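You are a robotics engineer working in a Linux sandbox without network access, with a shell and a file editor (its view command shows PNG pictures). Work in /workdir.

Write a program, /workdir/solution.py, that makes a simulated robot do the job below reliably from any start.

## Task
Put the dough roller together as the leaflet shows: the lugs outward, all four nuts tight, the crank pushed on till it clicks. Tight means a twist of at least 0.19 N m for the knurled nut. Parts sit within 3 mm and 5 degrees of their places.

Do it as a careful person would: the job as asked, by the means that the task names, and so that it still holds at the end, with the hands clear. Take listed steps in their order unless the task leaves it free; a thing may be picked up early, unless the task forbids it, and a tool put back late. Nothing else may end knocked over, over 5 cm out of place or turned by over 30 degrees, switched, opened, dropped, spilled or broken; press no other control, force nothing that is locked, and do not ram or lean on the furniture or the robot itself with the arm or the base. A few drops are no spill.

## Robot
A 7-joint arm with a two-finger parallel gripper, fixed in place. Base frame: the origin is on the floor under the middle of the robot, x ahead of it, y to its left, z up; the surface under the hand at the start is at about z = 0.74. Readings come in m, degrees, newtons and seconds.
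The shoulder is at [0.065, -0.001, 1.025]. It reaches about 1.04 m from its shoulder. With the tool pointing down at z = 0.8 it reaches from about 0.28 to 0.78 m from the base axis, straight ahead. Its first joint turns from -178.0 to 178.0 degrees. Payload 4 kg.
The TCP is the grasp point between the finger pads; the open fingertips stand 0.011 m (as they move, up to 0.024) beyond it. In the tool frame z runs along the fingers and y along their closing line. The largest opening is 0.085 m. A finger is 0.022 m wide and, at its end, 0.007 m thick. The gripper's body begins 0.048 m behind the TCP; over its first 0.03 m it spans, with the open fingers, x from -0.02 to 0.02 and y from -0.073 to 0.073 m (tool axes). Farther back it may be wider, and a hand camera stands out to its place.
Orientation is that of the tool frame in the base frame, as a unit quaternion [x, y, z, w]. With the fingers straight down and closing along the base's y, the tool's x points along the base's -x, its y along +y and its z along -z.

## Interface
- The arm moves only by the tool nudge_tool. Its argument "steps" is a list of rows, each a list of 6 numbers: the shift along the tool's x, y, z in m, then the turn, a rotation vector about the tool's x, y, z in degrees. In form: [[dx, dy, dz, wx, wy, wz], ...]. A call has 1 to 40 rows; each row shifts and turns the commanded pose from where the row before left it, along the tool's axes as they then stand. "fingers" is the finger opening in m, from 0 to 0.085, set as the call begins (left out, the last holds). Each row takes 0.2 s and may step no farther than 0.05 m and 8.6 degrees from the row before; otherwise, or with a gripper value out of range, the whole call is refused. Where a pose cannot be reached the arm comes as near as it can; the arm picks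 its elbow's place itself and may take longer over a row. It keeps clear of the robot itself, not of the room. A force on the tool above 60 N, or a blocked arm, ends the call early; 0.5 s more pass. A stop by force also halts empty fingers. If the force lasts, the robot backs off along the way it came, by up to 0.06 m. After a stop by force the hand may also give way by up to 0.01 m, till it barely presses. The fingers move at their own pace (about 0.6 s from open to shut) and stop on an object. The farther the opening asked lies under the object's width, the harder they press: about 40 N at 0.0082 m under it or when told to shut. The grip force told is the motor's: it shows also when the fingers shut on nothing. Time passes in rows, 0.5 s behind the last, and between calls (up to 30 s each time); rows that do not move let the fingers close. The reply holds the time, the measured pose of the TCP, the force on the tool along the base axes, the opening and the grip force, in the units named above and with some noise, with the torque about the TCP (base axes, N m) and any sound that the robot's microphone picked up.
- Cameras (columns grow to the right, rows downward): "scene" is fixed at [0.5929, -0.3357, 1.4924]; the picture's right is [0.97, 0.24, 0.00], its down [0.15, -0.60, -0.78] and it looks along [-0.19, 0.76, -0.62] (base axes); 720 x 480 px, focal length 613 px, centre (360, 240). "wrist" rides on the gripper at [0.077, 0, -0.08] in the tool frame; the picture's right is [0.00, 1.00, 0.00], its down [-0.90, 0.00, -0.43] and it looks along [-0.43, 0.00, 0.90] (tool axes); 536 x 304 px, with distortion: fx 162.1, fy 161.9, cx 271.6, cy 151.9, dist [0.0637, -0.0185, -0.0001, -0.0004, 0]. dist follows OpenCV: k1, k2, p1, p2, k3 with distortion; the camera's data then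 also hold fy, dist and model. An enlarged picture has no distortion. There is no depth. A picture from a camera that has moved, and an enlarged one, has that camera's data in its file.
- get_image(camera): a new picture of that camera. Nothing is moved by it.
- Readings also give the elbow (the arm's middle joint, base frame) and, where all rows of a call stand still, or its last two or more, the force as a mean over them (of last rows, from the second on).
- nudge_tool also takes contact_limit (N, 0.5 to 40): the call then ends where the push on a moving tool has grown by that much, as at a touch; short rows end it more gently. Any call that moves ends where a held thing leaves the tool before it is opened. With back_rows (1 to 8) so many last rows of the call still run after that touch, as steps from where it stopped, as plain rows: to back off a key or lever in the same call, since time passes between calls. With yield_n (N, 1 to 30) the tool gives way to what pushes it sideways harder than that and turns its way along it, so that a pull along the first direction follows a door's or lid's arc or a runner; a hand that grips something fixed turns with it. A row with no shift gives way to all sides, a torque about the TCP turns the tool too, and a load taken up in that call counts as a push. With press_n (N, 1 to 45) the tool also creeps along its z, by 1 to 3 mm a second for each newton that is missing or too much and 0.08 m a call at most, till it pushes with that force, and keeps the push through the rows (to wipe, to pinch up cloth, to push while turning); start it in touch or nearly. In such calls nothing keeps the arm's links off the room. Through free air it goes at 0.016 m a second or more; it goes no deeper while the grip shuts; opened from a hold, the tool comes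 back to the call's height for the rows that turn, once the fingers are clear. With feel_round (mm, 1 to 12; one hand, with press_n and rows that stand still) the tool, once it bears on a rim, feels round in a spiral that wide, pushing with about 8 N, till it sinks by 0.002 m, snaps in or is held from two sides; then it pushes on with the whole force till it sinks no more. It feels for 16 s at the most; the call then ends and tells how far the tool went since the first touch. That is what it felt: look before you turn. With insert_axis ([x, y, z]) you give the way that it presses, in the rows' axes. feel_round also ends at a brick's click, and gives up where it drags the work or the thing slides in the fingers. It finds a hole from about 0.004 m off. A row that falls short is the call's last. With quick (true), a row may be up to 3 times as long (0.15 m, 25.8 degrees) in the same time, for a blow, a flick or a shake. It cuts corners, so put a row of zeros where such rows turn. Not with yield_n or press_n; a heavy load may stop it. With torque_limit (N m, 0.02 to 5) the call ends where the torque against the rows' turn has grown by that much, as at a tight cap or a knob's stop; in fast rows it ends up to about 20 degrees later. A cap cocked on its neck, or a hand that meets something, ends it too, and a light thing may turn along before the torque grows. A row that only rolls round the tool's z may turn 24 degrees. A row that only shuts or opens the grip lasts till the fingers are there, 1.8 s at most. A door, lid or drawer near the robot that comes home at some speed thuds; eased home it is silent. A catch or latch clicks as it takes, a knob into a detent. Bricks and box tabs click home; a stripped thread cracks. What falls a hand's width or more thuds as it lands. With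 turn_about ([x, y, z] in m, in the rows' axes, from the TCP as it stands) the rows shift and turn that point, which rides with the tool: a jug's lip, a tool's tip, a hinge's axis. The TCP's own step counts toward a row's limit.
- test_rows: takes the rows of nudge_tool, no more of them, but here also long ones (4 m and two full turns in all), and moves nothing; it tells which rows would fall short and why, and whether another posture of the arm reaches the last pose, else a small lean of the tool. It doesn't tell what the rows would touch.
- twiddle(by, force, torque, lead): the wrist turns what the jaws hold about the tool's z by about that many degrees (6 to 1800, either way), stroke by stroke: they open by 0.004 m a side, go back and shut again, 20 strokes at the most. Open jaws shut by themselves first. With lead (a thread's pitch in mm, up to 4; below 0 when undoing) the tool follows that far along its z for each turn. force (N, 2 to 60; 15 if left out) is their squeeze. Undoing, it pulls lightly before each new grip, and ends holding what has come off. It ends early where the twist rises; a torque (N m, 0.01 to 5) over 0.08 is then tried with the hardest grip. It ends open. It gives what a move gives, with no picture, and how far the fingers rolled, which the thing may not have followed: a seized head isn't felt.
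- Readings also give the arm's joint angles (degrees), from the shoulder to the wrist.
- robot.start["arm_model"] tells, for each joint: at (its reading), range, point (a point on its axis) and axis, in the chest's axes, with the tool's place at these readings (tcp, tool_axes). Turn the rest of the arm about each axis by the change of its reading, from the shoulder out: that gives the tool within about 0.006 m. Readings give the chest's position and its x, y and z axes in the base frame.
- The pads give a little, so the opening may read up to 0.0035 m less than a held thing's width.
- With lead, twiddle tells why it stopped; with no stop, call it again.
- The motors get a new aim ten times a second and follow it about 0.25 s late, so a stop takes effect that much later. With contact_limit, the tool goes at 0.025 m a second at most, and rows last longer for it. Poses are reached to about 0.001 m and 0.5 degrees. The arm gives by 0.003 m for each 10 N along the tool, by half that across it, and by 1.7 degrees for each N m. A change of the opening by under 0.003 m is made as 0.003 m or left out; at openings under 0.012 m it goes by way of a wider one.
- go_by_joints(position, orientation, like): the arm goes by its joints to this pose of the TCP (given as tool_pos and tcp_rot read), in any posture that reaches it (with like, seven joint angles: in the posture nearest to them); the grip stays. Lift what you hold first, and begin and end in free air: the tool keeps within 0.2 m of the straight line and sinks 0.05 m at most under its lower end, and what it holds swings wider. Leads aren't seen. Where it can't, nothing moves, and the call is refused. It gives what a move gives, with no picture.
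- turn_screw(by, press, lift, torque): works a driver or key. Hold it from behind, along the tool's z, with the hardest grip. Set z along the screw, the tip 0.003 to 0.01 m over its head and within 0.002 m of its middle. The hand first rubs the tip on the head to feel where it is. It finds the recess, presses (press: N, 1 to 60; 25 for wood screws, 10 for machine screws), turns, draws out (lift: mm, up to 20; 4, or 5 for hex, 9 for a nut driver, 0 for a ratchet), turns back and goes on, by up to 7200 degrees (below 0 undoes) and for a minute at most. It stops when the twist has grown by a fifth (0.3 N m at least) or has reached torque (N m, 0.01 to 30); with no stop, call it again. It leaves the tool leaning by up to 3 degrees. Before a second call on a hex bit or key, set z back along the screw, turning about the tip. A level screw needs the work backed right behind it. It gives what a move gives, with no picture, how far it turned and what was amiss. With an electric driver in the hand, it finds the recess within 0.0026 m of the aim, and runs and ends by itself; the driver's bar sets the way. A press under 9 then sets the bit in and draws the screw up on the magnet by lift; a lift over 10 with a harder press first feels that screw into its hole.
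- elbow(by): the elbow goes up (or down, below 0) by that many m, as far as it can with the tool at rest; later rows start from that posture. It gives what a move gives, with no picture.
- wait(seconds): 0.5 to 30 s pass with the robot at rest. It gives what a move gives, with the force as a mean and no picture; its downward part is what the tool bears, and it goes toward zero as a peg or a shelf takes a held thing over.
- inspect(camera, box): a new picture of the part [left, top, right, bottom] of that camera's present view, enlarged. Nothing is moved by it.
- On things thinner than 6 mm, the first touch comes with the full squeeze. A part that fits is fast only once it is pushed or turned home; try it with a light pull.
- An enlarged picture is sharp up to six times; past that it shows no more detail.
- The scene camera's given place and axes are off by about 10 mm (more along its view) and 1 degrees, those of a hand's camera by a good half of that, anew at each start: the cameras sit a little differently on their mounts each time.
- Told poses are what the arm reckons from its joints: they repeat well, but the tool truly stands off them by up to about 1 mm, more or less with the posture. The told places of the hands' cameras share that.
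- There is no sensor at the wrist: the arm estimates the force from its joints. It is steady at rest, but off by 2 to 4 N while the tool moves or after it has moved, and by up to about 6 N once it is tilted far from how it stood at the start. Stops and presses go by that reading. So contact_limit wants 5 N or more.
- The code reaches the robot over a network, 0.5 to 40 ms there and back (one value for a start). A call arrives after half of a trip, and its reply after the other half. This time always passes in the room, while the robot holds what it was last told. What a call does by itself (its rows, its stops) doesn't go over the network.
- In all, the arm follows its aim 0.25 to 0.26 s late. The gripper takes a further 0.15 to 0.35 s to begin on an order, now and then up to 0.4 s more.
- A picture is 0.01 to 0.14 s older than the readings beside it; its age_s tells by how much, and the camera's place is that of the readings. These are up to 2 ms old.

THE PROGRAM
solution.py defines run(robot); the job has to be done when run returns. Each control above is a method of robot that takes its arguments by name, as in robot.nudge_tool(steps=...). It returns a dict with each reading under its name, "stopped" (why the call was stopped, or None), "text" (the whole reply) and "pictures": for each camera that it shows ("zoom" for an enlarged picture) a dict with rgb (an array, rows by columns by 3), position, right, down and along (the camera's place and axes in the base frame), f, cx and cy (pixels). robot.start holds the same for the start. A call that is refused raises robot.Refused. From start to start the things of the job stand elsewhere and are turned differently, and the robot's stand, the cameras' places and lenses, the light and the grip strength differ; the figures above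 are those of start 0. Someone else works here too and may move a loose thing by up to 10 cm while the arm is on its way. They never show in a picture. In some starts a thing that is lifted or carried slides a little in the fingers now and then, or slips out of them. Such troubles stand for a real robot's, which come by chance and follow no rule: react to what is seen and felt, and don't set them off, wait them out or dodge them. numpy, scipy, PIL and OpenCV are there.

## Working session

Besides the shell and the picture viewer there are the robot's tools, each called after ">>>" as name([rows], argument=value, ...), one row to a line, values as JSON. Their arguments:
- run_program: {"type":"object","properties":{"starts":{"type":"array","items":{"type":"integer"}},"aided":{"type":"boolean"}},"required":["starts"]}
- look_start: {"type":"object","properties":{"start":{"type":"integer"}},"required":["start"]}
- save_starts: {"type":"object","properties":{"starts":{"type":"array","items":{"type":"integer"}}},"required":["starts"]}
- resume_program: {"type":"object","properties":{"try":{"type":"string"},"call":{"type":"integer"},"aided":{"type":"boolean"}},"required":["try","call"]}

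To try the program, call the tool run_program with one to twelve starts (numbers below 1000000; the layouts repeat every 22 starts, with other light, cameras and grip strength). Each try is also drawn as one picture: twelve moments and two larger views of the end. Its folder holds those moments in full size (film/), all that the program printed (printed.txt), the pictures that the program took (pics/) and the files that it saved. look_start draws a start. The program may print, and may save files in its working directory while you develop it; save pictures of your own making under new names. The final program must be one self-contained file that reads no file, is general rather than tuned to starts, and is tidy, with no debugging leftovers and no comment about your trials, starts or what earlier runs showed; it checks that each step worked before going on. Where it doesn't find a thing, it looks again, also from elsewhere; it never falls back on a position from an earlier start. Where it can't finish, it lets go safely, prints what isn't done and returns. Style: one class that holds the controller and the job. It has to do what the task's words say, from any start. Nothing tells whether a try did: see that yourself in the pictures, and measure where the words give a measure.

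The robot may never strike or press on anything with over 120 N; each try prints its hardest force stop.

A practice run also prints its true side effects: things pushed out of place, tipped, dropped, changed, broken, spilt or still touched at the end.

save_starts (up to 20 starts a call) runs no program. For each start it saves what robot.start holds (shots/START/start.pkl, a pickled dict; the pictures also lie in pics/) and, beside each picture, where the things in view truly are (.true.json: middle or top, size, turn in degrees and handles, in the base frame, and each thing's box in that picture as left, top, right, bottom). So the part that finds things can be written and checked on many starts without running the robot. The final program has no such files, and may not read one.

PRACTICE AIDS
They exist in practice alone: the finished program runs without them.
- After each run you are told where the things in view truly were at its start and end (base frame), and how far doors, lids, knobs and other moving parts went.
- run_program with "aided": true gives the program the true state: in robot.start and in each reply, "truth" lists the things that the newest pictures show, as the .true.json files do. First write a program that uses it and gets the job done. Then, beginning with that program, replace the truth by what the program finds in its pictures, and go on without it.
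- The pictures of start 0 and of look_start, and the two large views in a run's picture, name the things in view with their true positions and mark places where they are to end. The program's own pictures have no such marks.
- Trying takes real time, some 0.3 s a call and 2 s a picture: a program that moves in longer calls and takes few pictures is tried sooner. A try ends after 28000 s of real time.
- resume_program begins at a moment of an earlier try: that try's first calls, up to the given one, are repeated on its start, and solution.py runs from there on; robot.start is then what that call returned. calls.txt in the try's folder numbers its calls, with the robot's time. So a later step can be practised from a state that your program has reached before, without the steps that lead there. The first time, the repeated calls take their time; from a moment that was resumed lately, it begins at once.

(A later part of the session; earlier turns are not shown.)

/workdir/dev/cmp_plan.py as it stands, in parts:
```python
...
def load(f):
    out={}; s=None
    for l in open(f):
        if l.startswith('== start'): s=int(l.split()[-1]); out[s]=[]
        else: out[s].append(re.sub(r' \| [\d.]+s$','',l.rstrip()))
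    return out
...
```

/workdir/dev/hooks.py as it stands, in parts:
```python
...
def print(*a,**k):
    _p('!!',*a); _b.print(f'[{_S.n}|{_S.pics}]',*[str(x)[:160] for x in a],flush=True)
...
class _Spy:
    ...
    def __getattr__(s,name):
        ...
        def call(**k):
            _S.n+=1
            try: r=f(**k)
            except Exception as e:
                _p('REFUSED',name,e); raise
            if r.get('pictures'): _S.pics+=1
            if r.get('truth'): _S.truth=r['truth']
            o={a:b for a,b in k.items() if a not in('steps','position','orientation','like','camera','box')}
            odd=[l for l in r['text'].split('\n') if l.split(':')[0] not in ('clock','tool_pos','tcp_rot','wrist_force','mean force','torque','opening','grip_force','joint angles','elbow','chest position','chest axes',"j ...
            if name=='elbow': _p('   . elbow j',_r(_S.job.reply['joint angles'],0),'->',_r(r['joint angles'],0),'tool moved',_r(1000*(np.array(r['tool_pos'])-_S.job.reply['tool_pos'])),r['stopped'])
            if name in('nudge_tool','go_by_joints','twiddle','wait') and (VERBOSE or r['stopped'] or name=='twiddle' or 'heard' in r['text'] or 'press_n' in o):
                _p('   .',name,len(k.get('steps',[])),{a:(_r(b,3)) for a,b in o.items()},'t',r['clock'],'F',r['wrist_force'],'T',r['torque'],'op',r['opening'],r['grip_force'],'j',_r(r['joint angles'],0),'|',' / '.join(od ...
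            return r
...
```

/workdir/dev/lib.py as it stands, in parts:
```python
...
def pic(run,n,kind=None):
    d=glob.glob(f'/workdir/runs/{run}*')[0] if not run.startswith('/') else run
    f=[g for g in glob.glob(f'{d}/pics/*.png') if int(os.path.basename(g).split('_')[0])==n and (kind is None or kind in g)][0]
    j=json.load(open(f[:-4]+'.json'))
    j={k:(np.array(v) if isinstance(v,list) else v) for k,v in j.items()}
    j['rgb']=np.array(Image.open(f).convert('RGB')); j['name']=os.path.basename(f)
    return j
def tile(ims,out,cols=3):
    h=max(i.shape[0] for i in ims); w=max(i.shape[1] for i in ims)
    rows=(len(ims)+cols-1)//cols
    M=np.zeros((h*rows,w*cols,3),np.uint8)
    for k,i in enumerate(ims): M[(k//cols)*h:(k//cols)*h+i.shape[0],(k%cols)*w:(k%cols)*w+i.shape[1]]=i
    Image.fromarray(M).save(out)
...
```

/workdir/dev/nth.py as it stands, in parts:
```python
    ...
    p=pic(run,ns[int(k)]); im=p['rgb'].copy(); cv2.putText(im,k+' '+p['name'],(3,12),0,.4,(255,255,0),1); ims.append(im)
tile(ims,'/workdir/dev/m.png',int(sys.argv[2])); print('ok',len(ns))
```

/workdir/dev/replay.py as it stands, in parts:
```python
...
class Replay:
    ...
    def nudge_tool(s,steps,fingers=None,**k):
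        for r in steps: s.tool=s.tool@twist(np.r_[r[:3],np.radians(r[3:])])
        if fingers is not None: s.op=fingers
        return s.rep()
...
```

```bash
cd /workdir && cut -c1-260 runs/035_start3000/log.txt | tail -n +12 | head -190
```

```text
[ 38|  9] hop 3 [67.0, 8.0, -6.0, 99.0, 1.0, 48.0, -1.0] -> [118.0, 58.0, 0.0, 20.0, 36.0, 87.0, -14.0] [0.21, 0.47, 1.07] [-0.12, 0.73, 1.07]
[ 39|  9] REFUSED go_by_joints it found no way there; nothing moved
[ 39|  9] hop 2 [67.0, 8.0, -6.0, 99.0, 1.0, 48.0, -1.0] -> [92.0, 33.0, -3.0, 60.0, 19.0, 68.0, -7.0] [0.21, 0.47, 1.07] [0.1, 0.65, 1.09]
[ 40|  9] hop 2 [92.0, 33.0, -4.0, 59.0, 19.0, 68.0, -8.0] -> [118.0, 58.0, 0.0, 20.0, 36.0, 87.0, -14.0] [0.1, 0.65, 1.08] [-0.12, 0.73, 1.07]
[ 41|  9] REFUSED go_by_joints it found no way there; nothing moved
[ 41|  9] hop 1 [92.0, 33.0, -4.0, 59.0, 19.0, 68.0, -8.0] -> [105.0, 46.0, -2.0, 40.0, 27.0, 78.0, -11.0] [0.1, 0.65, 1.08] [-0.0, 0.71, 1.08]
[ 42|  9] hop 1 [105.0, 46.0, -1.0, 40.0, 26.0, 77.0, -10.0] -> [118.0, 58.0, 0.0, 20.0, 36.0, 87.0, -14.0] [-0.0, 0.71, 1.08] [-0.12, 0.73, 1.07]
[ 43|  9] REFUSED go_by_joints it found no way there; nothing moved
[ 43|  9] hop 0 [105.0, 46.0, -1.0, 40.0, 26.0, 77.0, -10.0] -> [112.0, 52.0, -0.0, 30.0, 31.0, 82.0, -12.0] [-0.0, 0.71, 1.08] [-0.06, 0.73, 1.08]
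[ 44|  9] REFUSED go_by_joints it found no way there; nothing moved
[ 45|  9] hop 0 [110.0, 52.0, -7.0, 30.0, 37.0, 83.0, -13.0] -> [118.0, 58.0, 0.0, 20.0, 36.0, 87.0, -14.0] [-0.06, 0.73, 1.08] [-0.12, 0.73, 1.07]
[ 46|  9] REFUSED go_by_joints it found no way there; nothing moved
[ 47|  9] HOP OFF (0,) like [118.0, 58.0, 0.0, 20.0, 36.0, 87.0, -14.0] got [109.0, 62.0, -55.0, 21.0, 86.0, 95.0, -19.0] [0.01, 0.928] None
[ 47|  9] HOP OFF (1,) like [118.0, 58.0, 0.0, 20.0, 36.0, 87.0, -14.0] got [109.0, 62.0, -55.0, 21.0, 86.0, 95.0, -19.0] [0.01, 0.928] None
[ 47|  9] HOP OFF (2,) like [118.0, 58.0, 0.0, 20.0, 36.0, 87.0, -14.0] got [109.0, 62.0, -55.0, 21.0, 86.0, 95.0, -19.0] [0.01, 0.928] None
[ 47|  9] HOP OFF (3,) like [118.0, 58.0, 0.0, 20.0, 36.0, 87.0, -14.0] got [109.0, 62.0, -55.0, 21.0, 86.0, 95.0, -19.0] [0.01, 0.928] None
[ 48|  9] MOVE FAILED [0.089, 0.404] from j [109.0, 62.0, -55.0, 21.0, 86.0, 95.0, -19.0] at j [109.0, 62.0, -55.0, 22.0, 86.0, 95.0, -20.0] want [118.0, 64.0, 0.0, 22.0, 36.0, 81.0, -18.0] tool [-0.113, 0.729, 1.071] | out of reach, approached as far as the a
[ 48|  9] !! looking: the hand did not get where it was to go (None)
[ 49|  9] hop 3 [110.0, 62.0, -55.0, 21.0, 86.0, 95.0, -19.0] -> [111.0, 56.0, 0.0, 21.0, 25.0, 83.0, -11.0] [-0.11, 0.73, 1.07] [-0.09, 0.75, 1.07]
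[ 50|  9] REFUSED go_by_joints it found no way there; nothing moved
[ 50|  9] hop 2 [110.0, 62.0, -55.0, 21.0, 86.0, 95.0, -19.0] -> [110.0, 57.0, -27.0, 21.0, 55.0, 89.0, -15.0] [-0.11, 0.73, 1.07] [-0.11, 0.74, 1.08]
[ 51|  9] REFUSED go_by_joints it found no way there; nothing moved
[ 51|  9] hop 1 [110.0, 62.0, -55.0, 21.0, 86.0, 95.0, -19.0] -> [110.0, 57.0, -41.0, 21.0, 71.0, 92.0, -17.0] [-0.11, 0.73, 1.07] [-0.11, 0.73, 1.09]
[ 52|  9] REFUSED go_by_joints it found no way there; nothing moved
[ 52|  9] hop 0 [110.0, 62.0, -55.0, 21.0, 86.0, 95.0, -19.0] -> [110.0, 60.0, -48.0, 21.0, 78.0, 94.0, -18.0] [-0.11, 0.73, 1.07] [-0.12, 0.73, 1.08]
[ 53|  9] REFUSED go_by_joints it found no way there; nothing moved
[ 54|  9] hop 0 [110.0, 61.0, -55.0, 20.0, 85.0, 95.0, -19.0] -> [110.0, 57.0, -41.0, 21.0, 71.0, 92.0, -17.0] [-0.12, 0.73, 1.08] [-0.11, 0.73, 1.09]
[ 55|  9] REFUSED go_by_joints it found no way there; nothing moved
[ 56|  9] hop 1 [109.0, 60.0, -55.0, 19.0, 84.0, 95.0, -17.0] -> [110.0, 57.0, -27.0, 21.0, 55.0, 89.0, -15.0] [-0.11, 0.73, 1.09] [-0.11, 0.74, 1.08]
[ 57|  9] REFUSED go_by_joints it found no way there; nothing moved
[ 57|  9] hop 0 [109.0, 60.0, -55.0, 19.0, 84.0, 95.0, -17.0] -> [110.0, 59.0, -41.0, 20.0, 70.0, 92.0, -16.0] [-0.11, 0.73, 1.09] [-0.12, 0.74, 1.08]
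[ 58|  9] REFUSED go_by_joints it found no way there; nothing moved
[ 59|  9] hop 0 [109.0, 61.0, -55.0, 18.0, 84.0, 94.0, -17.0] -> [110.0, 57.0, -27.0, 21.0, 55.0, 89.0, -15.0] [-0.12, 0.74, 1.08] [-0.11, 0.74, 1.08]
[ 60|  9] REFUSED go_by_joints it found no way there; nothing moved
[ 61|  9] HOP OFF (0,) like [110.0, 57.0, -27.0, 21.0, 55.0, 89.0, -15.0] got [107.0, 61.0, -56.0, 20.0, 82.0, 94.0, -17.0] [0.002, 0.084] None
[ 61|  9] HOP OFF (1,) like [110.0, 57.0, -27.0, 21.0, 55.0, 89.0, -15.0] got [107.0, 61.0, -56.0, 20.0, 82.0, 94.0, -17.0] [0.002, 0.084] None
[ 61|  9] HOP OFF (2,) like [110.0, 57.0, -27.0, 21.0, 55.0, 89.0, -15.0] got [107.0, 61.0, -56.0, 20.0, 82.0, 94.0, -17.0] [0.002, 0.084] None
[ 61|  9] hop 2 [107.0, 61.0, -56.0, 20.0, 82.0, 94.0, -17.0] -> [111.0, 56.0, 0.0, 21.0, 25.0, 83.0, -11.0] [-0.11, 0.74, 1.08] [-0.09, 0.75, 1.07]
[ 62|  9] REFUSED go_by_joints it found no way there; nothing moved
[ 62|  9] hop 1 [107.0, 61.0, -56.0, 20.0, 82.0, 94.0, -17.0] -> [109.0, 56.0, -28.0, 21.0, 54.0, 88.0, -14.0] [-0.11, 0.74, 1.08] [-0.11, 0.74, 1.08]
[ 63|  9] hop 1 [109.0, 57.0, -29.0, 20.0, 55.0, 88.0, -14.0] -> [111.0, 56.0, 0.0, 21.0, 25.0, 83.0, -11.0] [-0.11, 0.74, 1.08] [-0.09, 0.75, 1.07]
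[ 64|  9] REFUSED go_by_joints it found no way there; nothing moved
[ 64|  9] hop 0 [109.0, 57.0, -29.0, 20.0, 55.0, 88.0, -14.0] -> [110.0, 56.0, -14.0, 21.0, 40.0, 86.0, -13.0] [-0.11, 0.74, 1.08] [-0.1, 0.74, 1.07]
[ 65|  9] REFUSED go_by_joints it found no way there; nothing moved
[ 66|  9] hop 0 [108.0, 58.0, -29.0, 20.0, 54.0, 88.0, -14.0] -> [111.0, 56.0, 0.0, 21.0, 25.0, 83.0, -11.0] [-0.1, 0.75, 1.07] [-0.09, 0.75, 1.07]
[ 67|  9] REFUSED go_by_joints it found no way there; nothing moved
[ 68|  9] HOP OFF (0,) like [111.0, 56.0, 0.0, 21.0, 25.0, 83.0, -11.0] got [106.0, 57.0, -30.0, 21.0, 53.0, 86.0, -15.0] [0.001, 0.148] None
[ 68|  9] HOP OFF (1,) like [111.0, 56.0, 0.0, 21.0, 25.0, 83.0, -11.0] got [106.0, 57.0, -30.0, 21.0, 53.0, 86.0, -15.0] [0.001, 0.148] None
[ 68|  9] HOP OFF (2,) like [111.0, 56.0, 0.0, 21.0, 25.0, 83.0, -11.0] got [106.0, 57.0, -30.0, 21.0, 53.0, 86.0, -15.0] [0.001, 0.148] None
[ 68|  9] HOP OFF (3,) like [111.0, 56.0, 0.0, 21.0, 25.0, 83.0, -11.0] got [106.0, 57.0, -30.0, 21.0, 53.0, 86.0, -15.0] [0.001, 0.148] None
[ 69|  9] faced (0.0, 0.8, 0.75) (0.38, (30, 20), 90) {} True j [104.0, 58.0, -29.0, 31.0, 52.0, 78.0, -22.0]
[ 71|  9] hop 3 [107.0, 58.0, -28.0, 20.0, 51.0, 86.0, -15.0] -> [71.0, 58.0, 0.0, 20.0, -36.0, 87.0, 14.0] [-0.09, 0.75, 1.07] [0.13, 0.75, 1.07]
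[ 73|  9] faced (0.0, 0.8, 0.75) (0.38, (30, 20), 270) {} True j [70.0, 64.0, -3.0, 21.0, -34.0, 81.0, 18.0]
[ 75|  9] hop 3 [70.0, 58.0, -3.0, 21.0, -33.0, 86.0, 14.0] -> [94.0, 51.0, 0.0, 29.0, 0.0, 75.0, -0.0] [0.13, 0.75, 1.07] [0.0, 0.76, 1.07]
[ 77|  9] faced (0.0, 0.8, 0.75) (0.38, (0, 15, 30), 180) {} True j [94.0, 50.0, 1.0, 39.0, -1.0, 66.0, 1.0]
[ 77|  9] faced (0.0, 0.8, 0.75) (0.38, (25, 35), 50) {} False j [94.0, 50.0, 1.0, 39.0, -1.0, 66.0, 1.0]
[ 77|  9] faced (0.0, 0.8, 0.75) (0.38, (25, 35), 310) {} False j [94.0, 50.0, 1.0, 39.0, -1.0, 66.0, 1.0]
[ 77|  9] faced (0.0, 0.8, 0.75) (0.38, (20, 30), 0) {} False j [94.0, 50.0, 1.0, 39.0, -1.0, 66.0, 1.0]
[ 79|  9] hop 3 [94.0, 51.0, 1.0, 29.0, -1.0, 75.0, 0.0] -> [92.0, 4.0, 0.0, 103.0, 0.0, 47.0, -0.0] [0.0, 0.77, 1.07] [0.04, 0.46, 1.07]
[ 81|  9] faced (0.04, 0.5, 0.74) (0.42,) {} True j [89.0, 5.0, -4.0, 105.0, 1.0, 44.0, -1.0]
[ 82|  9] hop 3 [89.0, 4.0, -4.0, 103.0, 1.0, 47.0, -1.0] -> [125.0, 55.0, 0.0, 27.0, 36.0, 85.0, -17.0] [0.04, 0.46, 1.07] [-0.2, 0.69, 1.07]
[ 83|  9] REFUSED go_by_joints it found no way there; nothing moved
[ 83|  9] hop 2 [89.0, 4.0, -4.0, 103.0, 1.0, 47.0, -1.0] -> [107.0, 30.0, -2.0, 65.0, 19.0, 66.0, -9.0] [0.04, 0.46, 1.07] [-0.05, 0.62, 1.09]
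[ 84|  9] REFUSED go_by_joints it found no way there; nothing moved
[ 84|  9] hop 1 [89.0, 4.0, -4.0, 103.0, 1.0, 47.0, -1.0] -> [98.0, 17.0, -3.0, 84.0, 10.0, 56.0, -5.0] [0.04, 0.46, 1.07] [0.0, 0.55, 1.08]
[ 85|  9] REFUSED go_by_joints it found no way there; nothing moved
[ 85|  9] hop 0 [89.0, 4.0, -4.0, 103.0, 1.0, 47.0, -1.0] -> [94.0, 11.0, -3.0, 94.0, 5.0, 52.0, -3.0] [0.04, 0.46, 1.07] [0.02, 0.51, 1.08]
[ 86|  9] hop 0 [92.0, 11.0, -5.0, 93.0, 6.0, 52.0, -4.0] -> [98.0, 17.0, -3.0, 84.0, 10.0, 56.0, -5.0] [0.02, 0.51, 1.08] [0.0, 0.55, 1.08]
[ 87|  9] REFUSED go_by_joints it found no way there; nothing moved
[ 88|  9] hop 1 [90.0, 18.0, -13.0, 84.0, 14.0, 57.0, -8.0] -> [107.0, 30.0, -2.0, 65.0, 19.0, 66.0, -9.0] [0.0, 0.55, 1.09] [-0.05, 0.62, 1.09]
[ 89|  9] REFUSED go_by_joints it found no way there; nothing moved
[ 89|  9] hop 0 [90.0, 18.0, -13.0, 84.0, 14.0, 57.0, -8.0] -> [99.0, 24.0, -7.0, 74.0, 16.0, 62.0, -9.0] [0.0, 0.55, 1.09] [-0.02, 0.59, 1.09]
[ 90|  9] REFUSED go_by_joints it found no way there; nothing moved
[ 91|  9] hop 0 [93.0, 24.0, -16.0, 74.0, 21.0, 62.0, -12.0] -> [107.0, 30.0, -2.0, 65.0, 19.0, 66.0, -9.0] [-0.02, 0.59, 1.09] [-0.05, 0.62, 1.09]
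[ 92|  9] REFUSED go_by_joints it found no way there; nothing moved
[ 93|  9] HOP OFF (0,) like [107.0, 30.0, -2.0, 65.0, 19.0, 66.0, -9.0] got [97.0, 31.0, -21.0, 64.0, 30.0, 69.0, -16.0] [0.001, 0.111] None
[ 93|  9] HOP OFF (1,) like [107.0, 30.0, -2.0, 65.0, 19.0, 66.0, -9.0] got [97.0, 31.0, -21.0, 64.0, 30.0, 69.0, -16.0] [0.001, 0.111] None
[ 93|  9] HOP OFF (2,) like [107.0, 30.0, -2.0, 65.0, 19.0, 66.0, -9.0] got [97.0, 31.0, -21.0, 64.0, 30.0, 69.0, -16.0] [0.001, 0.111] None
[ 93|  9] hop 2 [97.0, 31.0, -21.0, 64.0, 30.0, 69.0, -16.0] -> [125.0, 55.0, 0.0, 27.0, 36.0, 85.0, -17.0] [-0.05, 0.62, 1.09] [-0.2, 0.69, 1.07]
[ 94|  9] REFUSED go_by_joints it found no way there; nothing moved
[ 94|  9] hop 1 [97.0, 31.0, -21.0, 64.0, 30.0, 69.0, -16.0] -> [111.0, 43.0, -10.0, 46.0, 33.0, 77.0, -16.0] [-0.05, 0.62, 1.09] [-0.11, 0.68, 1.07]
[ 95|  9] hop 1 [111.0, 43.0, -11.0, 46.0, 34.0, 77.0, -16.0] -> [125.0, 55.0, 0.0, 27.0, 36.0, 85.0, -17.0] [-0.11, 0.68, 1.08] [-0.2, 0.69, 1.07]
[ 96|  9] REFUSED go_by_joints it found no way there; nothing moved
[ 96|  9] hop 0 [111.0, 43.0, -11.0, 46.0, 34.0, 77.0, -16.0] -> [118.0, 47.0, -5.0, 36.0, 35.0, 81.0, -17.0] [-0.11, 0.68, 1.08] [-0.15, 0.69, 1.1]
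[ 97|  9] REFUSED go_by_joints it found no way there; nothing moved
[ 98|  9] HOP OFF (0,) like [118.0, 47.0, -5.0, 36.0, 35.0, 81.0, -17.0] got [111.0, 50.0, -30.0, 35.0, 55.0, 86.0, -22.0] [0.002, 0.518] None
[ 98|  9] hop 0 [111.0, 50.0, -30.0, 35.0, 55.0, 86.0, -22.0] -> [125.0, 55.0, 0.0, 27.0, 36.0, 85.0, -17.0] [-0.15, 0.69, 1.09] [-0.2, 0.69, 1.07]
[ 99|  9] REFUSED go_by_joints it found no way there; nothing moved
[100|  9] HOP OFF (0,) like [125.0, 55.0, 0.0, 27.0, 36.0, 85.0, -17.0] got [109.0, 59.0, -67.0, 31.0, 92.0, 98.0, -25.0] [0.029, 2.702] None
[100|  9] HOP OFF (1,) like [125.0, 55.0, 0.0, 27.0, 36.0, 85.0, -17.0] got [109.0, 59.0, -67.0, 31.0, 92.0, 98.0, -25.0] [0.029, 2.702] None
[100|  9] HOP OFF (2,) like [125.0, 55.0, 0.0, 27.0, 36.0, 85.0, -17.0] got [109.0, 59.0, -67.0, 31.0, 92.0, 98.0, -25.0] [0.029, 2.702] None
[100|  9] HOP OFF (3,) like [125.0, 55.0, 0.0, 27.0, 36.0, 85.0, -17.0] got [109.0, 59.0, -67.0, 31.0, 92.0, 98.0, -25.0] [0.029, 2.702] None
[101|  9] MOVE FAILED [0.098, 2.625] from j [109.0, 59.0, -67.0, 31.0, 92.0, 98.0, -25.0] at j [110.0, 60.0, -66.0, 30.0, 92.0, 98.0, -25.0] want [125.0, 55.0, 0.0, 42.0, 38.0, 73.0, -26.0] tool [-0.175, 0.69, 1.083] | out of reach, approached as far as the ar
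[101|  9] !! looking: the hand did not get where it was to go (None)
[102|  9] MOVE FAILED [0.026, 2.625] from j [110.0, 60.0, -66.0, 30.0, 92.0, 98.0, -25.0] at j [110.0, 60.0, -66.0, 31.0, 92.0, 98.0, -25.0] want [125.0, 55.0, 0.0, 27.0, 36.0, 85.0, -17.0] tool [-0.176, 0.69, 1.082] | out of reach, approached as far as the ar
[102|  9] !! backing out: the hand did not get where it was to go (None)
[103|  9] MOVE FAILED [0.026, 2.625] from j [110.0, 60.0, -66.0, 31.0, 92.0, 98.0, -25.0] at j [110.0, 60.0, -66.0, 30.0, 92.0, 98.0, -25.0] want [125.0, 55.0, 0.0, 27.0, 36.0, 85.0, -17.0] tool [-0.176, 0.691, 1.082] | out of reach, approached as far as the a
[103|  9] !! backing out: the hand did not get where it was to go (None)
[104|  9] hop 3 [110.0, 60.0, -66.0, 30.0, 92.0, 98.0, -25.0] -> [118.0, 47.0, 0.0, 38.0, 26.0, 75.0, -16.0] [-0.18, 0.69, 1.08] [-0.16, 0.7, 1.07]
[105|  9] REFUSED go_by_joints it found no way there; nothing moved
[105|  9] hop 2 [110.0, 60.0, -66.0, 30.0, 92.0, 98.0, -25.0] -> [114.0, 51.0, -33.0, 34.0, 59.0, 87.0, -20.0] [-0.18, 0.69, 1.08] [-0.19, 0.69, 1.08]
[106|  9] REFUSED go_by_joints it found no way there; nothing moved
[106|  9] hop 1 [110.0, 60.0, -66.0, 30.0, 92.0, 98.0, -25.0] -> [112.0, 56.0, -50.0, 32.0, 75.0, 93.0, -23.0] [-0.18, 0.69, 1.08] [-0.19, 0.69, 1.07]
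[107|  9] REFUSED go_by_joints it found no way there; nothing moved
[107|  9] hop 0 [110.0, 60.0, -66.0, 30.0, 92.0, 98.0, -25.0] -> [111.0, 58.0, -58.0, 31.0, 83.0, 95.0, -24.0] [-0.18, 0.69, 1.08] [-0.19, 0.69, 1.07]
[108|  9] REFUSED go_by_joints it found no way there; nothing moved
[109|  9] hop 0 [110.0, 60.0, -66.0, 30.0, 92.0, 98.0, -25.0] -> [112.0, 56.0, -50.0, 32.0, 75.0, 93.0, -23.0] [-0.18, 0.69, 1.08] [-0.19, 0.69, 1.07]
[110|  9] REFUSED go_by_joints it found no way there; nothing moved
[111|  9] HOP OFF (0,) like [112.0, 56.0, -50.0, 32.0, 75.0, 93.0, -23.0] got [110.0, 60.0, -66.0, 30.0, 92.0, 98.0, -24.0] [0.011, 1.999] None
[111|  9] HOP OFF (1,) like [112.0, 56.0, -50.0, 32.0, 75.0, 93.0, -23.0] got [110.0, 60.0, -66.0, 30.0, 92.0, 98.0, -24.0] [0.011, 1.999] None
[111|  9] hop 1 [110.0, 60.0, -66.0, 30.0, 92.0, 98.0, -24.0] -> [114.0, 51.0, -33.0, 34.0, 59.0, 87.0, -20.0] [-0.18, 0.69, 1.08] [-0.19, 0.69, 1.08]
[112|  9] REFUSED go_by_joints it found no way there; nothing moved
[112|  9] hop 0 [110.0, 60.0, -66.0, 30.0, 92.0, 98.0, -24.0] -> [112.0, 56.0, -50.0, 32.0, 75.0, 92.0, -22.0] [-0.18, 0.69, 1.08] [-0.2, 0.69, 1.07]
[113|  9] REFUSED go_by_joints it found no way there; nothing moved
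[114|  9] HOP OFF (0,) like [112.0, 56.0, -50.0, 32.0, 75.0, 92.0, -22.0] got [110.0, 60.0, -66.0, 31.0, 91.0, 97.0, -24.0] [0.004, 0.986] None
[114|  9] hop 0 [110.0, 60.0, -66.0, 31.0, 91.0, 97.0, -24.0] -> [114.0, 51.0, -33.0, 34.0, 59.0, 87.0, -20.0] [-0.19, 0.69, 1.07] [-0.19, 0.69, 1.08]
[115|  9] REFUSED go_by_joints it found no way there; nothing moved
[116|  9] HOP OFF (0,) like [114.0, 51.0, -33.0, 34.0, 59.0, 87.0, -20.0] got [109.0, 59.0, -67.0, 32.0, 90.0, 97.0, -23.0] [0.001, 0.393] None
[116|  9] HOP OFF (1,) like [114.0, 51.0, -33.0, 34.0, 59.0, 87.0, -20.0] got [109.0, 59.0, -67.0, 32.0, 90.0, 97.0, -23.0] [0.001, 0.393] None
[116|  9] HOP OFF (2,) like [114.0, 51.0, -33.0, 34.0, 59.0, 87.0, -20.0] got [109.0, 59.0, -67.0, 32.0, 90.0, 97.0, -23.0] [0.001, 0.393] None
[116|  9] hop 2 [109.0, 59.0, -67.0, 32.0, 90.0, 97.0, -23.0] -> [118.0, 47.0, 0.0, 38.0, 26.0, 75.0, -16.0] [-0.19, 0.69, 1.08] [-0.16, 0.7, 1.07]
[117|  9] REFUSED go_by_joints it found no way there; nothing moved
[117|  9] hop 1 [109.0, 59.0, -67.0, 32.0, 90.0, 97.0, -23.0] -> [114.0, 51.0, -34.0, 35.0, 58.0, 86.0, -19.0] [-0.19, 0.69, 1.08] [-0.2, 0.68, 1.08]
[118|  9] REFUSED go_by_joints it found no way there; nothing moved
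[118|  9] hop 0 [109.0, 59.0, -67.0, 32.0, 90.0, 97.0, -23.0] -> [111.0, 53.0, -50.0, 33.0, 74.0, 92.0, -21.0] [-0.19, 0.69, 1.08] [-0.2, 0.68, 1.1]
[119|  9] REFUSED go_by_joints it found no way there; nothing moved
[120|  9] HOP OFF (0,) like [111.0, 53.0, -50.0, 33.0, 74.0, 92.0, -21.0] got [109.0, 59.0, -70.0, 32.0, 92.0, 97.0, -22.0] [0.01, 1.097] None
[120|  9] hop 0 [109.0, 59.0, -70.0, 32.0, 92.0, 97.0, -22.0] -> [114.0, 51.0, -34.0, 35.0, 58.0, 86.0, -19.0] [-0.2, 0.68, 1.09] [-0.2, 0.68, 1.08]
[121|  9] REFUSED go_by_joints it found no way there; nothing moved
[122|  9] HOP OFF (0,) like [114.0, 51.0, -34.0, 35.0, 58.0, 86.0, -19.0] got [108.0, 59.0, -70.0, 34.0, 91.0, 97.0, -23.0] [0.0, 0.418] None
[122|  9] HOP OFF (1,) like [114.0, 51.0, -34.0, 35.0, 58.0, 86.0, -19.0] got [108.0, 59.0, -70.0, 34.0, 91.0, 97.0, -23.0] [0.0, 0.418] None
[122|  9] hop 1 [108.0, 59.0, -70.0, 34.0, 91.0, 97.0, -23.0] -> [118.0, 47.0, 0.0, 38.0, 26.0, 75.0, -16.0] [-0.2, 0.68, 1.08] [-0.16, 0.7, 1.07]
[123|  9] REFUSED go_by_joints it found no way there; nothing moved
[123|  9] hop 0 [108.0, 59.0, -70.0, 34.0, 91.0, 97.0, -23.0] -> [113.0, 49.0, -35.0, 36.0, 59.0, 86.0, -19.0] [-0.2, 0.68, 1.08] [-0.2, 0.68, 1.09]
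[124|  9] REFUSED go_by_joints it found no way there; nothing moved
[125|  9] HOP OFF (0,) like [113.0, 49.0, -35.0, 36.0, 59.0, 86.0, -19.0] got [108.0, 58.0, -71.0, 34.0, 90.0, 97.0, -22.0] [0.0, 0.297] None
[125|  9] hop 0 [108.0, 58.0, -71.0, 34.0, 90.0, 97.0, -22.0] -> [118.0, 47.0, 0.0, 38.0, 26.0, 75.0, -16.0] [-0.2, 0.68, 1.09] [-0.16, 0.7, 1.07]
[126|  9] REFUSED go_by_joints it found no way there; nothing moved
[127|  9] HOP OFF (0,) like [118.0, 47.0, 0.0, 38.0, 26.0, 75.0, -16.0] got [101.0, 58.0, -72.0, 38.0, 88.0, 94.0, -29.0] [0.001, 0.371] None
[127|  9] HOP OFF (1,) like [118.0, 47.0, 0.0, 38.0, 26.0, 75.0, -16.0] got [101.0, 58.0, -72.0, 38.0, 88.0, 94.0, -29.0] [0.001, 0.371] None
[127|  9] HOP OFF (2,) like [118.0, 47.0, 0.0, 38.0, 26.0, 75.0, -16.0] got [101.0, 58.0, -72.0, 38.0, 88.0, 94.0, -29.0] [0.001, 0.371] None
[127|  9] HOP OFF (3,) like [118.0, 47.0, 0.0, 38.0, 26.0, 75.0, -16.0] got [101.0, 58.0, -72.0, 38.0, 88.0, 94.0, -29.0] [0.001, 0.371] None
[128|  9] faced (-0.07, 0.75, 0.75) (0.38, (30, 20), 90) {} True j [98.0, 62.0, -72.0, 48.0, 89.0, 90.0, -36.0]
[130|  9] hop 3 [102.0, 59.0, -72.0, 36.0, 88.0, 94.0, -28.0] -> [75.0, 55.0, 0.0, 27.0, -36.0, 85.0, 17.0] [-0.16, 0.7, 1.07] [0.07, 0.74, 1.07]
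[132|  9] faced (-0.07, 0.75, 0.75) (0.38, (30, 20), 270) {} True j [73.0, 55.0, -4.0, 42.0, -35.0, 72.0, 25.0]
[134|  9] hop 3 [74.0, 55.0, -4.0, 27.0, -33.0, 85.0, 17.0] -> [100.0, 41.0, 0.0, 47.0, 0.0, 66.0, -0.0] [0.07, 0.74, 1.07] [-0.06, 0.72, 1.07]
[136|  9] faced (-0.07, 0.75, 0.75) (0.38, (0, 15, 30), 180) {} True j [100.0, 42.0, -0.0, 55.0, -0.0, 58.0, 0.0]
[136|  9] faced (-0.07, 0.75, 0.75) (0.38, (25, 35), 50) {} False j [100.0, 42.0, -0.0, 55.0, -0.0, 58.0, 0.0]
[136|  9] faced (-0.07, 0.75, 0.75) (0.38, (25, 35), 310) {} False j [100.0, 42.0, -0.0, 55.0, -0.0, 58.0, 0.0]
[136|  9] faced (-0.07, 0.75, 0.75) (0.38, (20, 30), 0) {} False j [100.0, 42.0, -0.0, 55.0, -0.0, 58.0, 0.0]
[138|  9] hop 3 [100.0, 42.0, -0.0, 46.0, 0.0, 67.0, 0.0] -> [92.0, 4.0, 0.0, 103.0, 0.0, 47.0, -0.0] [-0.06, 0.72, 1.07] [0.04, 0.46, 1.07]
[140|  9] faced (0.04, 0.5, 0.74) (0.42,) {} True j [91.0, 5.0, -1.0, 105.0, 1.0, 44.0, -1.0]
[141|  9] hop 3 [90.0, 4.0, -2.0, 103.0, -0.0, 47.0, 1.0] -> [107.0, 56.0, 0.0, 20.0, 25.0, 83.0, -10.0] [0.04, 0.46, 1.07] [-0.04, 0.76, 1.07]
[143|  9] faced (0.05, 0.82, 0.75) (0.38, (30, 20), 90) {} True j [107.0, 61.0, 1.0, 22.0, 24.0, 77.0, -13.0]
[145|  9] hop 3 [107.0, 56.0, 1.0, 21.0, 24.0, 83.0, -10.0] -> [74.0, 56.0, 0.0, 20.0, -25.0, 83.0, 10.0] [-0.04, 0.76, 1.07] [0.14, 0.76, 1.07]
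[147|  9] faced (0.05, 0.82, 0.75) (0.38, (30, 20), 270) {} True j [74.0, 61.0, -3.0, 21.0, -22.0, 78.0, 12.0]
[149|  9] hop 3 [74.0, 56.0, -3.0, 21.0, -22.0, 82.0, 10.0] -> [91.0, 54.0, 0.0, 22.0, 0.0, 79.0, -0.0] [0.14, 0.76, 1.07] [0.05, 0.78, 1.07]
[151|  9] faced (0.05, 0.82, 0.75) (0.38, (0, 15, 30), 180) {} True j [90.0, 54.0, -1.0, 31.0, 1.0, 70.0, -0.0]
[151|  9] faced (0.05, 0.82, 0.75) (0.38, (25, 35), 50) {} False j [90.0, 54.0, -1.0, 31.0, 1.0, 70.0, -0.0]
[151|  9] faced (0.05, 0.82, 0.75) (0.38, (25, 35), 310) {} False j [90.0, 54.0, -1.0, 31.0, 1.0, 70.0, -0.0]
[151|  9] faced (0.05, 0.82, 0.75) (0.38, (20, 30), 0) {} False j [90.0, 54.0, -1.0, 31.0, 1.0, 70.0, -0.0]
[153|  9] hop 3 [90.0, 54.0, -1.0, 22.0, 1.0, 78.0, -0.0] -> [72.0, 8.0, 0.0, 99.0, 0.0, 48.0, -0.0] [0.05, 0.78, 1.07] [0.21, 0.47, 1.07]
[155|  9] faced (0.22, 0.5, 0.74) (0.42,) {} True j [71.0, 8.0, -1.0, 102.0, -0.0, 45.0, 0.0]
[156|  9] hop 3 [71.0, 8.0, -1.0, 100.0, 0.0, 47.0, -0.0] -> [134.0, 40.0, 0.0, 55.0, 38.0, 76.0, -28.0] [0.21, 0.47, 1.07] [-0.24, 0.59, 1.07]
[157|  9] REFUSED go_by_joints it found no way there; nothing moved
[157|  9] hop 2 [71.0, 8.0, -1.0, 100.0, 0.0, 47.0, -0.0] -> [102.0, 22.0, -0.0, 77.0, 19.0, 62.0, -14.0] [0.21, 0.47, 1.07] [0.02, 0.58, 1.08]
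[158|  9] REFUSED go_by_joints it found no way there; nothing moved
[158|  9] hop 1 [71.0, 8.0, -1.0, 100.0, 0.0, 47.0, -0.0] -> [87.0, 15.0, -1.0, 88.0, 10.0, 54.0, -7.0] [0.21, 0.47, 1.07] [0.13, 0.53, 1.08]
[159|  9] hop 1 [85.0, 15.0, -2.0, 88.0, 10.0, 54.0, -8.0] -> [102.0, 22.0, -0.0, 77.0, 19.0, 62.0, -14.0] [0.13, 0.53, 1.08] [0.02, 0.58, 1.08]
[160|  9] REFUSED go_by_joints it found no way there; nothing moved
[160|  9] hop 0 [85.0, 15.0, -2.0, 88.0, 10.0, 54.0, -8.0] -> [94.0, 19.0, -1.0, 83.0, 15.0, 58.0, -11.0] [0.13, 0.53, 1.08] [0.08, 0.56, 1.08]
[161|  9] hop 0 [94.0, 19.0, -0.0, 83.0, 14.0, 58.0, -11.0] -> [102.0, 22.0, -0.0, 77.0, 19.0, 62.0, -14.0] [0.08, 0.56, 1.08] [0.02, 0.58, 1.08]
[162|  9] REFUSED go_by_joints it found no way there; nothing moved
[163|  9] hop 2 [93.0, 23.0, -14.0, 77.0, 26.0, 63.0, -19.0] -> [134.0, 40.0, 0.0, 55.0, 38.0, 76.0, -28.0] [0.02, 0.58, 1.08] [-0.24, 0.59, 1.07]
[164|  9] REFUSED go_by_joints it found no way there; nothing moved
[164|  9] hop 1 [93.0, 23.0, -14.0, 77.0, 26.0, 63.0, -19.0] -> [113.0, 32.0, -7.0, 66.0, 32.0, 70.0, -24.0] [0.02, 0.58, 1.08] [-0.1, 0.6, 1.07]
[165|  9] REFUSED go_by_joints it found no way there; nothing moved
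[165|  9] hop 0 [93.0, 23.0, -14.0, 77.0, 26.0, 63.0, -19.0] -> [103.0, 27.0, -11.0, 72.0, 29.0, 66.0, -21.0] [0.02, 0.58, 1.08] [-0.04, 0.6, 1.08]
[166|  9] REFUSED go_by_joints it found no way there; nothing moved
[167|  9] hop 0 [96.0, 29.0, -24.0, 72.0, 37.0, 68.0, -25.0] -> [113.0, 32.0, -7.0, 66.0, 32.0, 70.0, -24.0] [-0.04, 0.6, 1.08] [-0.1, 0.6, 1.07]
[168|  9] REFUSED go_by_joints it found no way there; nothing moved
[169|  9] HOP OFF (0,) like [113.0, 32.0, -7.0, 66.0, 32.0, 70.0, -24.0] got [100.0, 35.0, -33.0, 65.0, 48.0, 76.0, -32.0] [0.001, 0.043] None
[169|  9] HOP OFF (1,) like [113.0, 32.0, -7.0, 66.0, 32.0, 70.0, -24.0] got [100.0, 35.0, -33.0, 65.0, 48.0, 76.0, -32.0] [0.001, 0.043] None
[169|  9] hop 1 [100.0, 35.0, -33.0, 65.0, 48.0, 76.0, -32.0] -> [134.0, 40.0, 0.0, 55.0, 38.0, 76.0, -28.0] [-0.1, 0.6, 1.07] [-0.24, 0.59, 1.07]
[170|  9] REFUSED go_by_joints it found no way there; nothing moved
[170|  9] hop 0 [100.0, 35.0, -33.0, 65.0, 48.0, 76.0, -32.0] -> [117.0, 36.0, -16.0, 60.0, 43.0, 76.0, -30.0] [-0.1, 0.6, 1.07] [-0.17, 0.6, 1.08]
[171|  9] REFUSED go_by_joints it found no way there; nothing moved
[172|  9] HOP OFF (0,) like [117.0, 36.0, -16.0, 60.0, 43.0, 76.0, -30.0] got [106.0, 41.0, -42.0, 59.0, 60.0, 84.0, -36.0] [0.001, 0.327] None
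[172|  9] hop 0 [106.0, 41.0, -42.0, 59.0, 60.0, 84.0, -36.0] -> [134.0, 40.0, 0.0, 55.0, 38.0, 76.0, -28.0] [-0.17, 0.6, 1.08] [-0.24, 0.59, 1.07]
[173|  9] REFUSED go_by_joints it found no way there; nothing moved
```

```bash
cd /workdir && python3 - <<'E'
import sys; sys.path.insert(0,'dev')
from lib import *
import glob,json,os
L=[]
for f in sorted(glob.glob('/workdir/runs/033_start3000/pics/*.json'),key=lambda f:int(os.path.basename(f).split('_')[0]))[130:260]:
    j=json.load(open(f)); 
    if 'wrist' in f or True: print(os.path.basename(f)[:-5],[round(x,2) for x in j['position']],end=' | ')
ns=[211,214,219,228,233,295,300,305,310,428,432,560]
ims=[]
for n in ns:
    p=pic('033_start3000',n); im=p['rgb'].copy(); cv2.putText(im,str(n)+' '+p['name'],(3,12),0,.4,(255,255,0),1); ims.append(im)
tile(ims,'/workdir/dev/m.png',4)
E
```

```text
720_wrist [0.58, -0.07, 1.16] | 724_wrist [0.4, 0.13, 1.16] | 729_wrist [0.22, 0.5, 1.16] | 733_wrist [0.63, 0.09, 1.16] | 737_wrist [0.6, 0.32, 1.15] | 741_wrist [0.33, 0.19, 1.16] | 745_wrist [0.47, 0.53, 1.16] | 749_wrist [0.74, 0.17, 1.15] | 761_wrist [0.04, 0.5, 1.16] | 766_wrist [0.07, 0.79, 1.12] | 767_zoom [0.07, 0.79, 1.12] | 789_wrist [-0.05, 0.66, 1.11] | 790_zoom [-0.05, 0.66, 1.11] | 795_wrist [0.17, 0.66, 1.11] | 796_zoom [0.17, 0.66, 1.11] | 802_wrist [0.58, -0.07, 1.16] | 805_wrist [0.56, -0.03, 1.16] | 808_zoom [0.55, -0.03, 0.93] | 813_zoom [0.55, -0.04, 0.92] | 823_zoom [0.41, 0.36, 1.04] | 829_zoom [0.4, 0.36, 1.02] | 835_wrist [0.4, 0.13, 1.16] | 839_wrist [0.22, 0.5, 1.16] | 875_wrist [-0.14, 0.78, 1.11] | 876_zoom [-0.14, 0.78, 1.11] | 881_wrist [0.18, 0.81, 1.08] | 882_zoom [0.18, 0.81, 1.08] | 887_wrist [-0.01, 0.79, 1.13] | 888_zoom [-0.01, 0.79, 1.13] | 894_wrist [0.11, 0.82, 1.12] | 895_zoom [0.11, 0.82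, 1.12] | 900_wrist [0.63, 0.09, 1.16] | 904_wrist [0.69, 0.38, 1.16] | 908_wrist [0.53, 0.6, 1.12] | 909_zoom [0.53, 0.6, 1.12] | 914_wrist [0.42, 0.25, 1.15] | 918_wrist [0.47, 0.53, 1.16] | 922_wrist [0.85, 0.19, 1.16] | 926_wrist [0.04, 0.5, 1.16] | 975_wrist [-0.2, 0.73, 1.11] | 976_zoom [-0.2, 0.73, 1.11] | 981_wrist [0.12, 0.78, 1.08] | 982_zoom [0.12, 0.78, 1.08] | 987_wrist [-0.06, 0.74, 1.14] | 988_zoom [-0.06, 0.74, 1.14] | 993_wrist [0.05, 0.76, 1.12] | 994_zoom [0.05, 0.76, 1.12] | 999_wrist [0.58, -0.07, 1.16] | 1003_wrist [0.4, 0.13, 1.16] | 1008_wrist [0.22, 0.5, 1.16] | 1024_wrist [-0.31, 0.6, 1.08] | 1025_zoom [-0.31, 0.6, 1.08] | 1032_wrist [-0.0, 0.69, 1.11] | 1033_zoom [-0.01, 0.69, 1.11] | 1050_wrist [-0.13, 0.65, 1.13] | 1051_zoom [-0.13, 0.65, 1.13] | 1091_wrist [-0.13, 0.79, 1.11] | 1092_zoom [-0.13, 0.79, 1.11] | 1097_wrist [0.19, 0.81, 1.08] | 1098_zoom [0.19, 0.81, 1.08] | 1103_wrist [-0.0, 0.8, 1.13] | 1104_zoom [-0.0, 0.8, 1.13] | 1109_wrist [0.12, 0.83, 1.12] | 1110_zoom [0.12, 0.83, 1.12] | 1115_wrist [0.63, 0.09, 1.16] | 1119_wrist [0.6, 0.32, 1.15] | 1123_wrist [0.54, 0.58, 1.12] | 1124_zoom [0.54, 0.58, 1.12] | 1129_wrist [0.33, 0.19, 1.16] | 1134_wrist [0.47, 0.53, 1.16] | 1138_wrist [0.74, 0.17, 1.15] | 1142_wrist [0.04, 0.5, 1.16] | 1192_wrist [0.21, 0.36, 1.08] | 1193_zoom [0.21, 0.36, 1.08] | 1234_wrist [-0.2, 0.73, 1.11] | 1235_zoom [-0.2, 0.73, 1.11] | 1240_wrist [0.12, 0.78, 1.08] | 1241_zoom [0.12, 0.78, 1.08] | 1246_wrist [-0.07, 0.74, 1.14] | 1247_zoom [-0.07, 0.74, 1.14] | 1252_wrist [0.07, 0.79, 1.12] | 1253_zoom [0.07, 0.79, 1.12] | 1275_wrist [-0.05, 0.66, 1.11] | 1276_zoom [-0.05, 0.66, 1.11] | 1281_wrist [0.17, 0.65, 1.11] | 1282_zoom [0.17, 0.65, 1.11] | 1288_wrist [0.58, -0.07, 1.16] | 1292_wrist [0.4, 0.13, 1.16] | 1296_wrist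 [0.22, 0.5, 1.16] | 1300_wrist [0.63, 0.09, 1.16] | 1304_wrist [0.6, 0.32, 1.15] | 1308_wrist [0.33, 0.19, 1.16] | 1312_wrist [0.47, 0.53, 1.16] | 1316_wrist [0.74, 0.17, 1.15] | 1320_wrist [0.29, 0.29, 1.08] | 1321_zoom [0.29, 0.29, 1.08] | 1326_wrist [0.42, -0.07, 1.08] | 1327_zoom [0.42, -0.07, 1.08] | 1332_wrist [0.33, 0.15, 1.05] | 1335_zoom [0.4, 0.21, 0.83] | 1340_zoom [0.4, 0.21, 0.82] | 1348_zoom [0.54, 0.22, 1.05] | 1361_zoom [0.56, 0.2, 1.03] | 1365_wrist [0.35, 0.53, 1.15] | 1366_zoom [0.35, 0.53, 1.15] | 1367_zoom [0.35, 0.53, 1.15] | 1370_zoom [0.38, 0.59, 0.93] | 1376_zoom [0.37, 0.6, 0.91] | 1382_zoom [0.5, 0.26, 1.0] | 1388_zoom [0.5, 0.26, 0.97] | 1393_zoom [0.5, 0.26, 1.03] | 1397_wrist [0.56, 0.19, 1.17] | 1398_zoom [0.56, 0.19, 1.17] | 1399_zoom [0.56, 0.19, 1.17] | 1400_zoom [0.56, 0.19, 1.17] | 1401_zoom [0.56, 0.19, 1.17] | 1404_zoom [0.55, 0.19, 0.93] | 1409_zoom [0.55, 0.21, 0.89] | 1414_zoom [0.39, 0.37, 1.04] | 1424_zoom [0.38, 0.38, 1.06] | 1428_wrist [0.53, 0.37, 1.15] | 1429_zoom [0.53, 0.37, 1.15] | 1430_zoom [0.53, 0.37, 1.15] | 1431_zoom [0.53, 0.37, 1.15] | 1434_zoom [0.59, 0.41, 0.91] | 1439_zoom [0.59, 0.41, 0.89] | 1444_zoom [0.48, 0.28, 1.02] | 1450_zoom [0.49, 0.28, 1.04] | 1454_wrist [0.27, 0.24, 1.16] | 1455_zoom [0.27, 0.24, 1.16] | 
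```

View /workdir/dev/m.png

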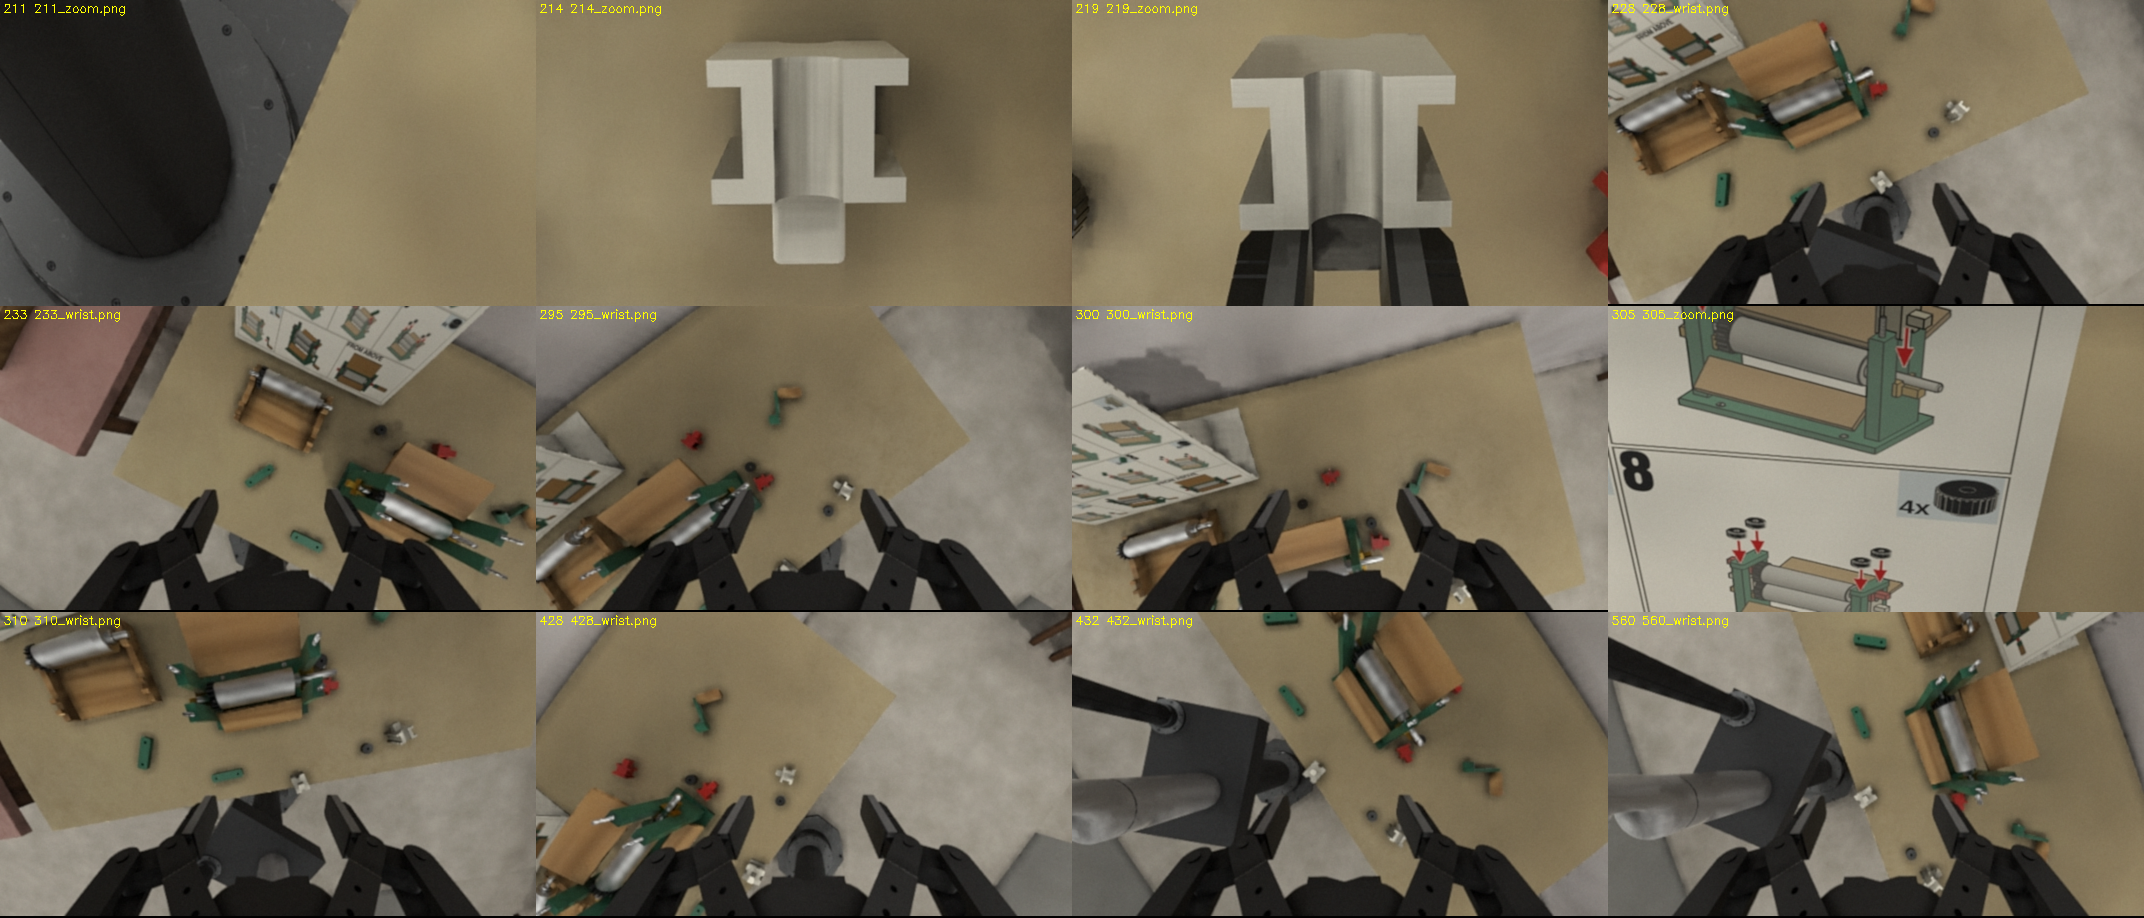

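```bash
cd /workdir && cat > solution.py <<'E'
import numpy as np
def run(robot):
    print(robot.start['text'])
    print(robot.nudge_tool(steps=[[0.0]*6],fingers=0.038)['text'])
    print(robot.test_rows(steps=[[0,0,-0.01,0,0,0]]*5)['text'])
    print(robot.nudge_tool(steps=[[0,0,-0.01,0,0,0]]*5)['text'])
    for k in range(3):
        r=robot.elbow(by=0.2); print(r['joint angles'],r['tool_pos'],r['stopped'])
E
```

```text
(no output)
```

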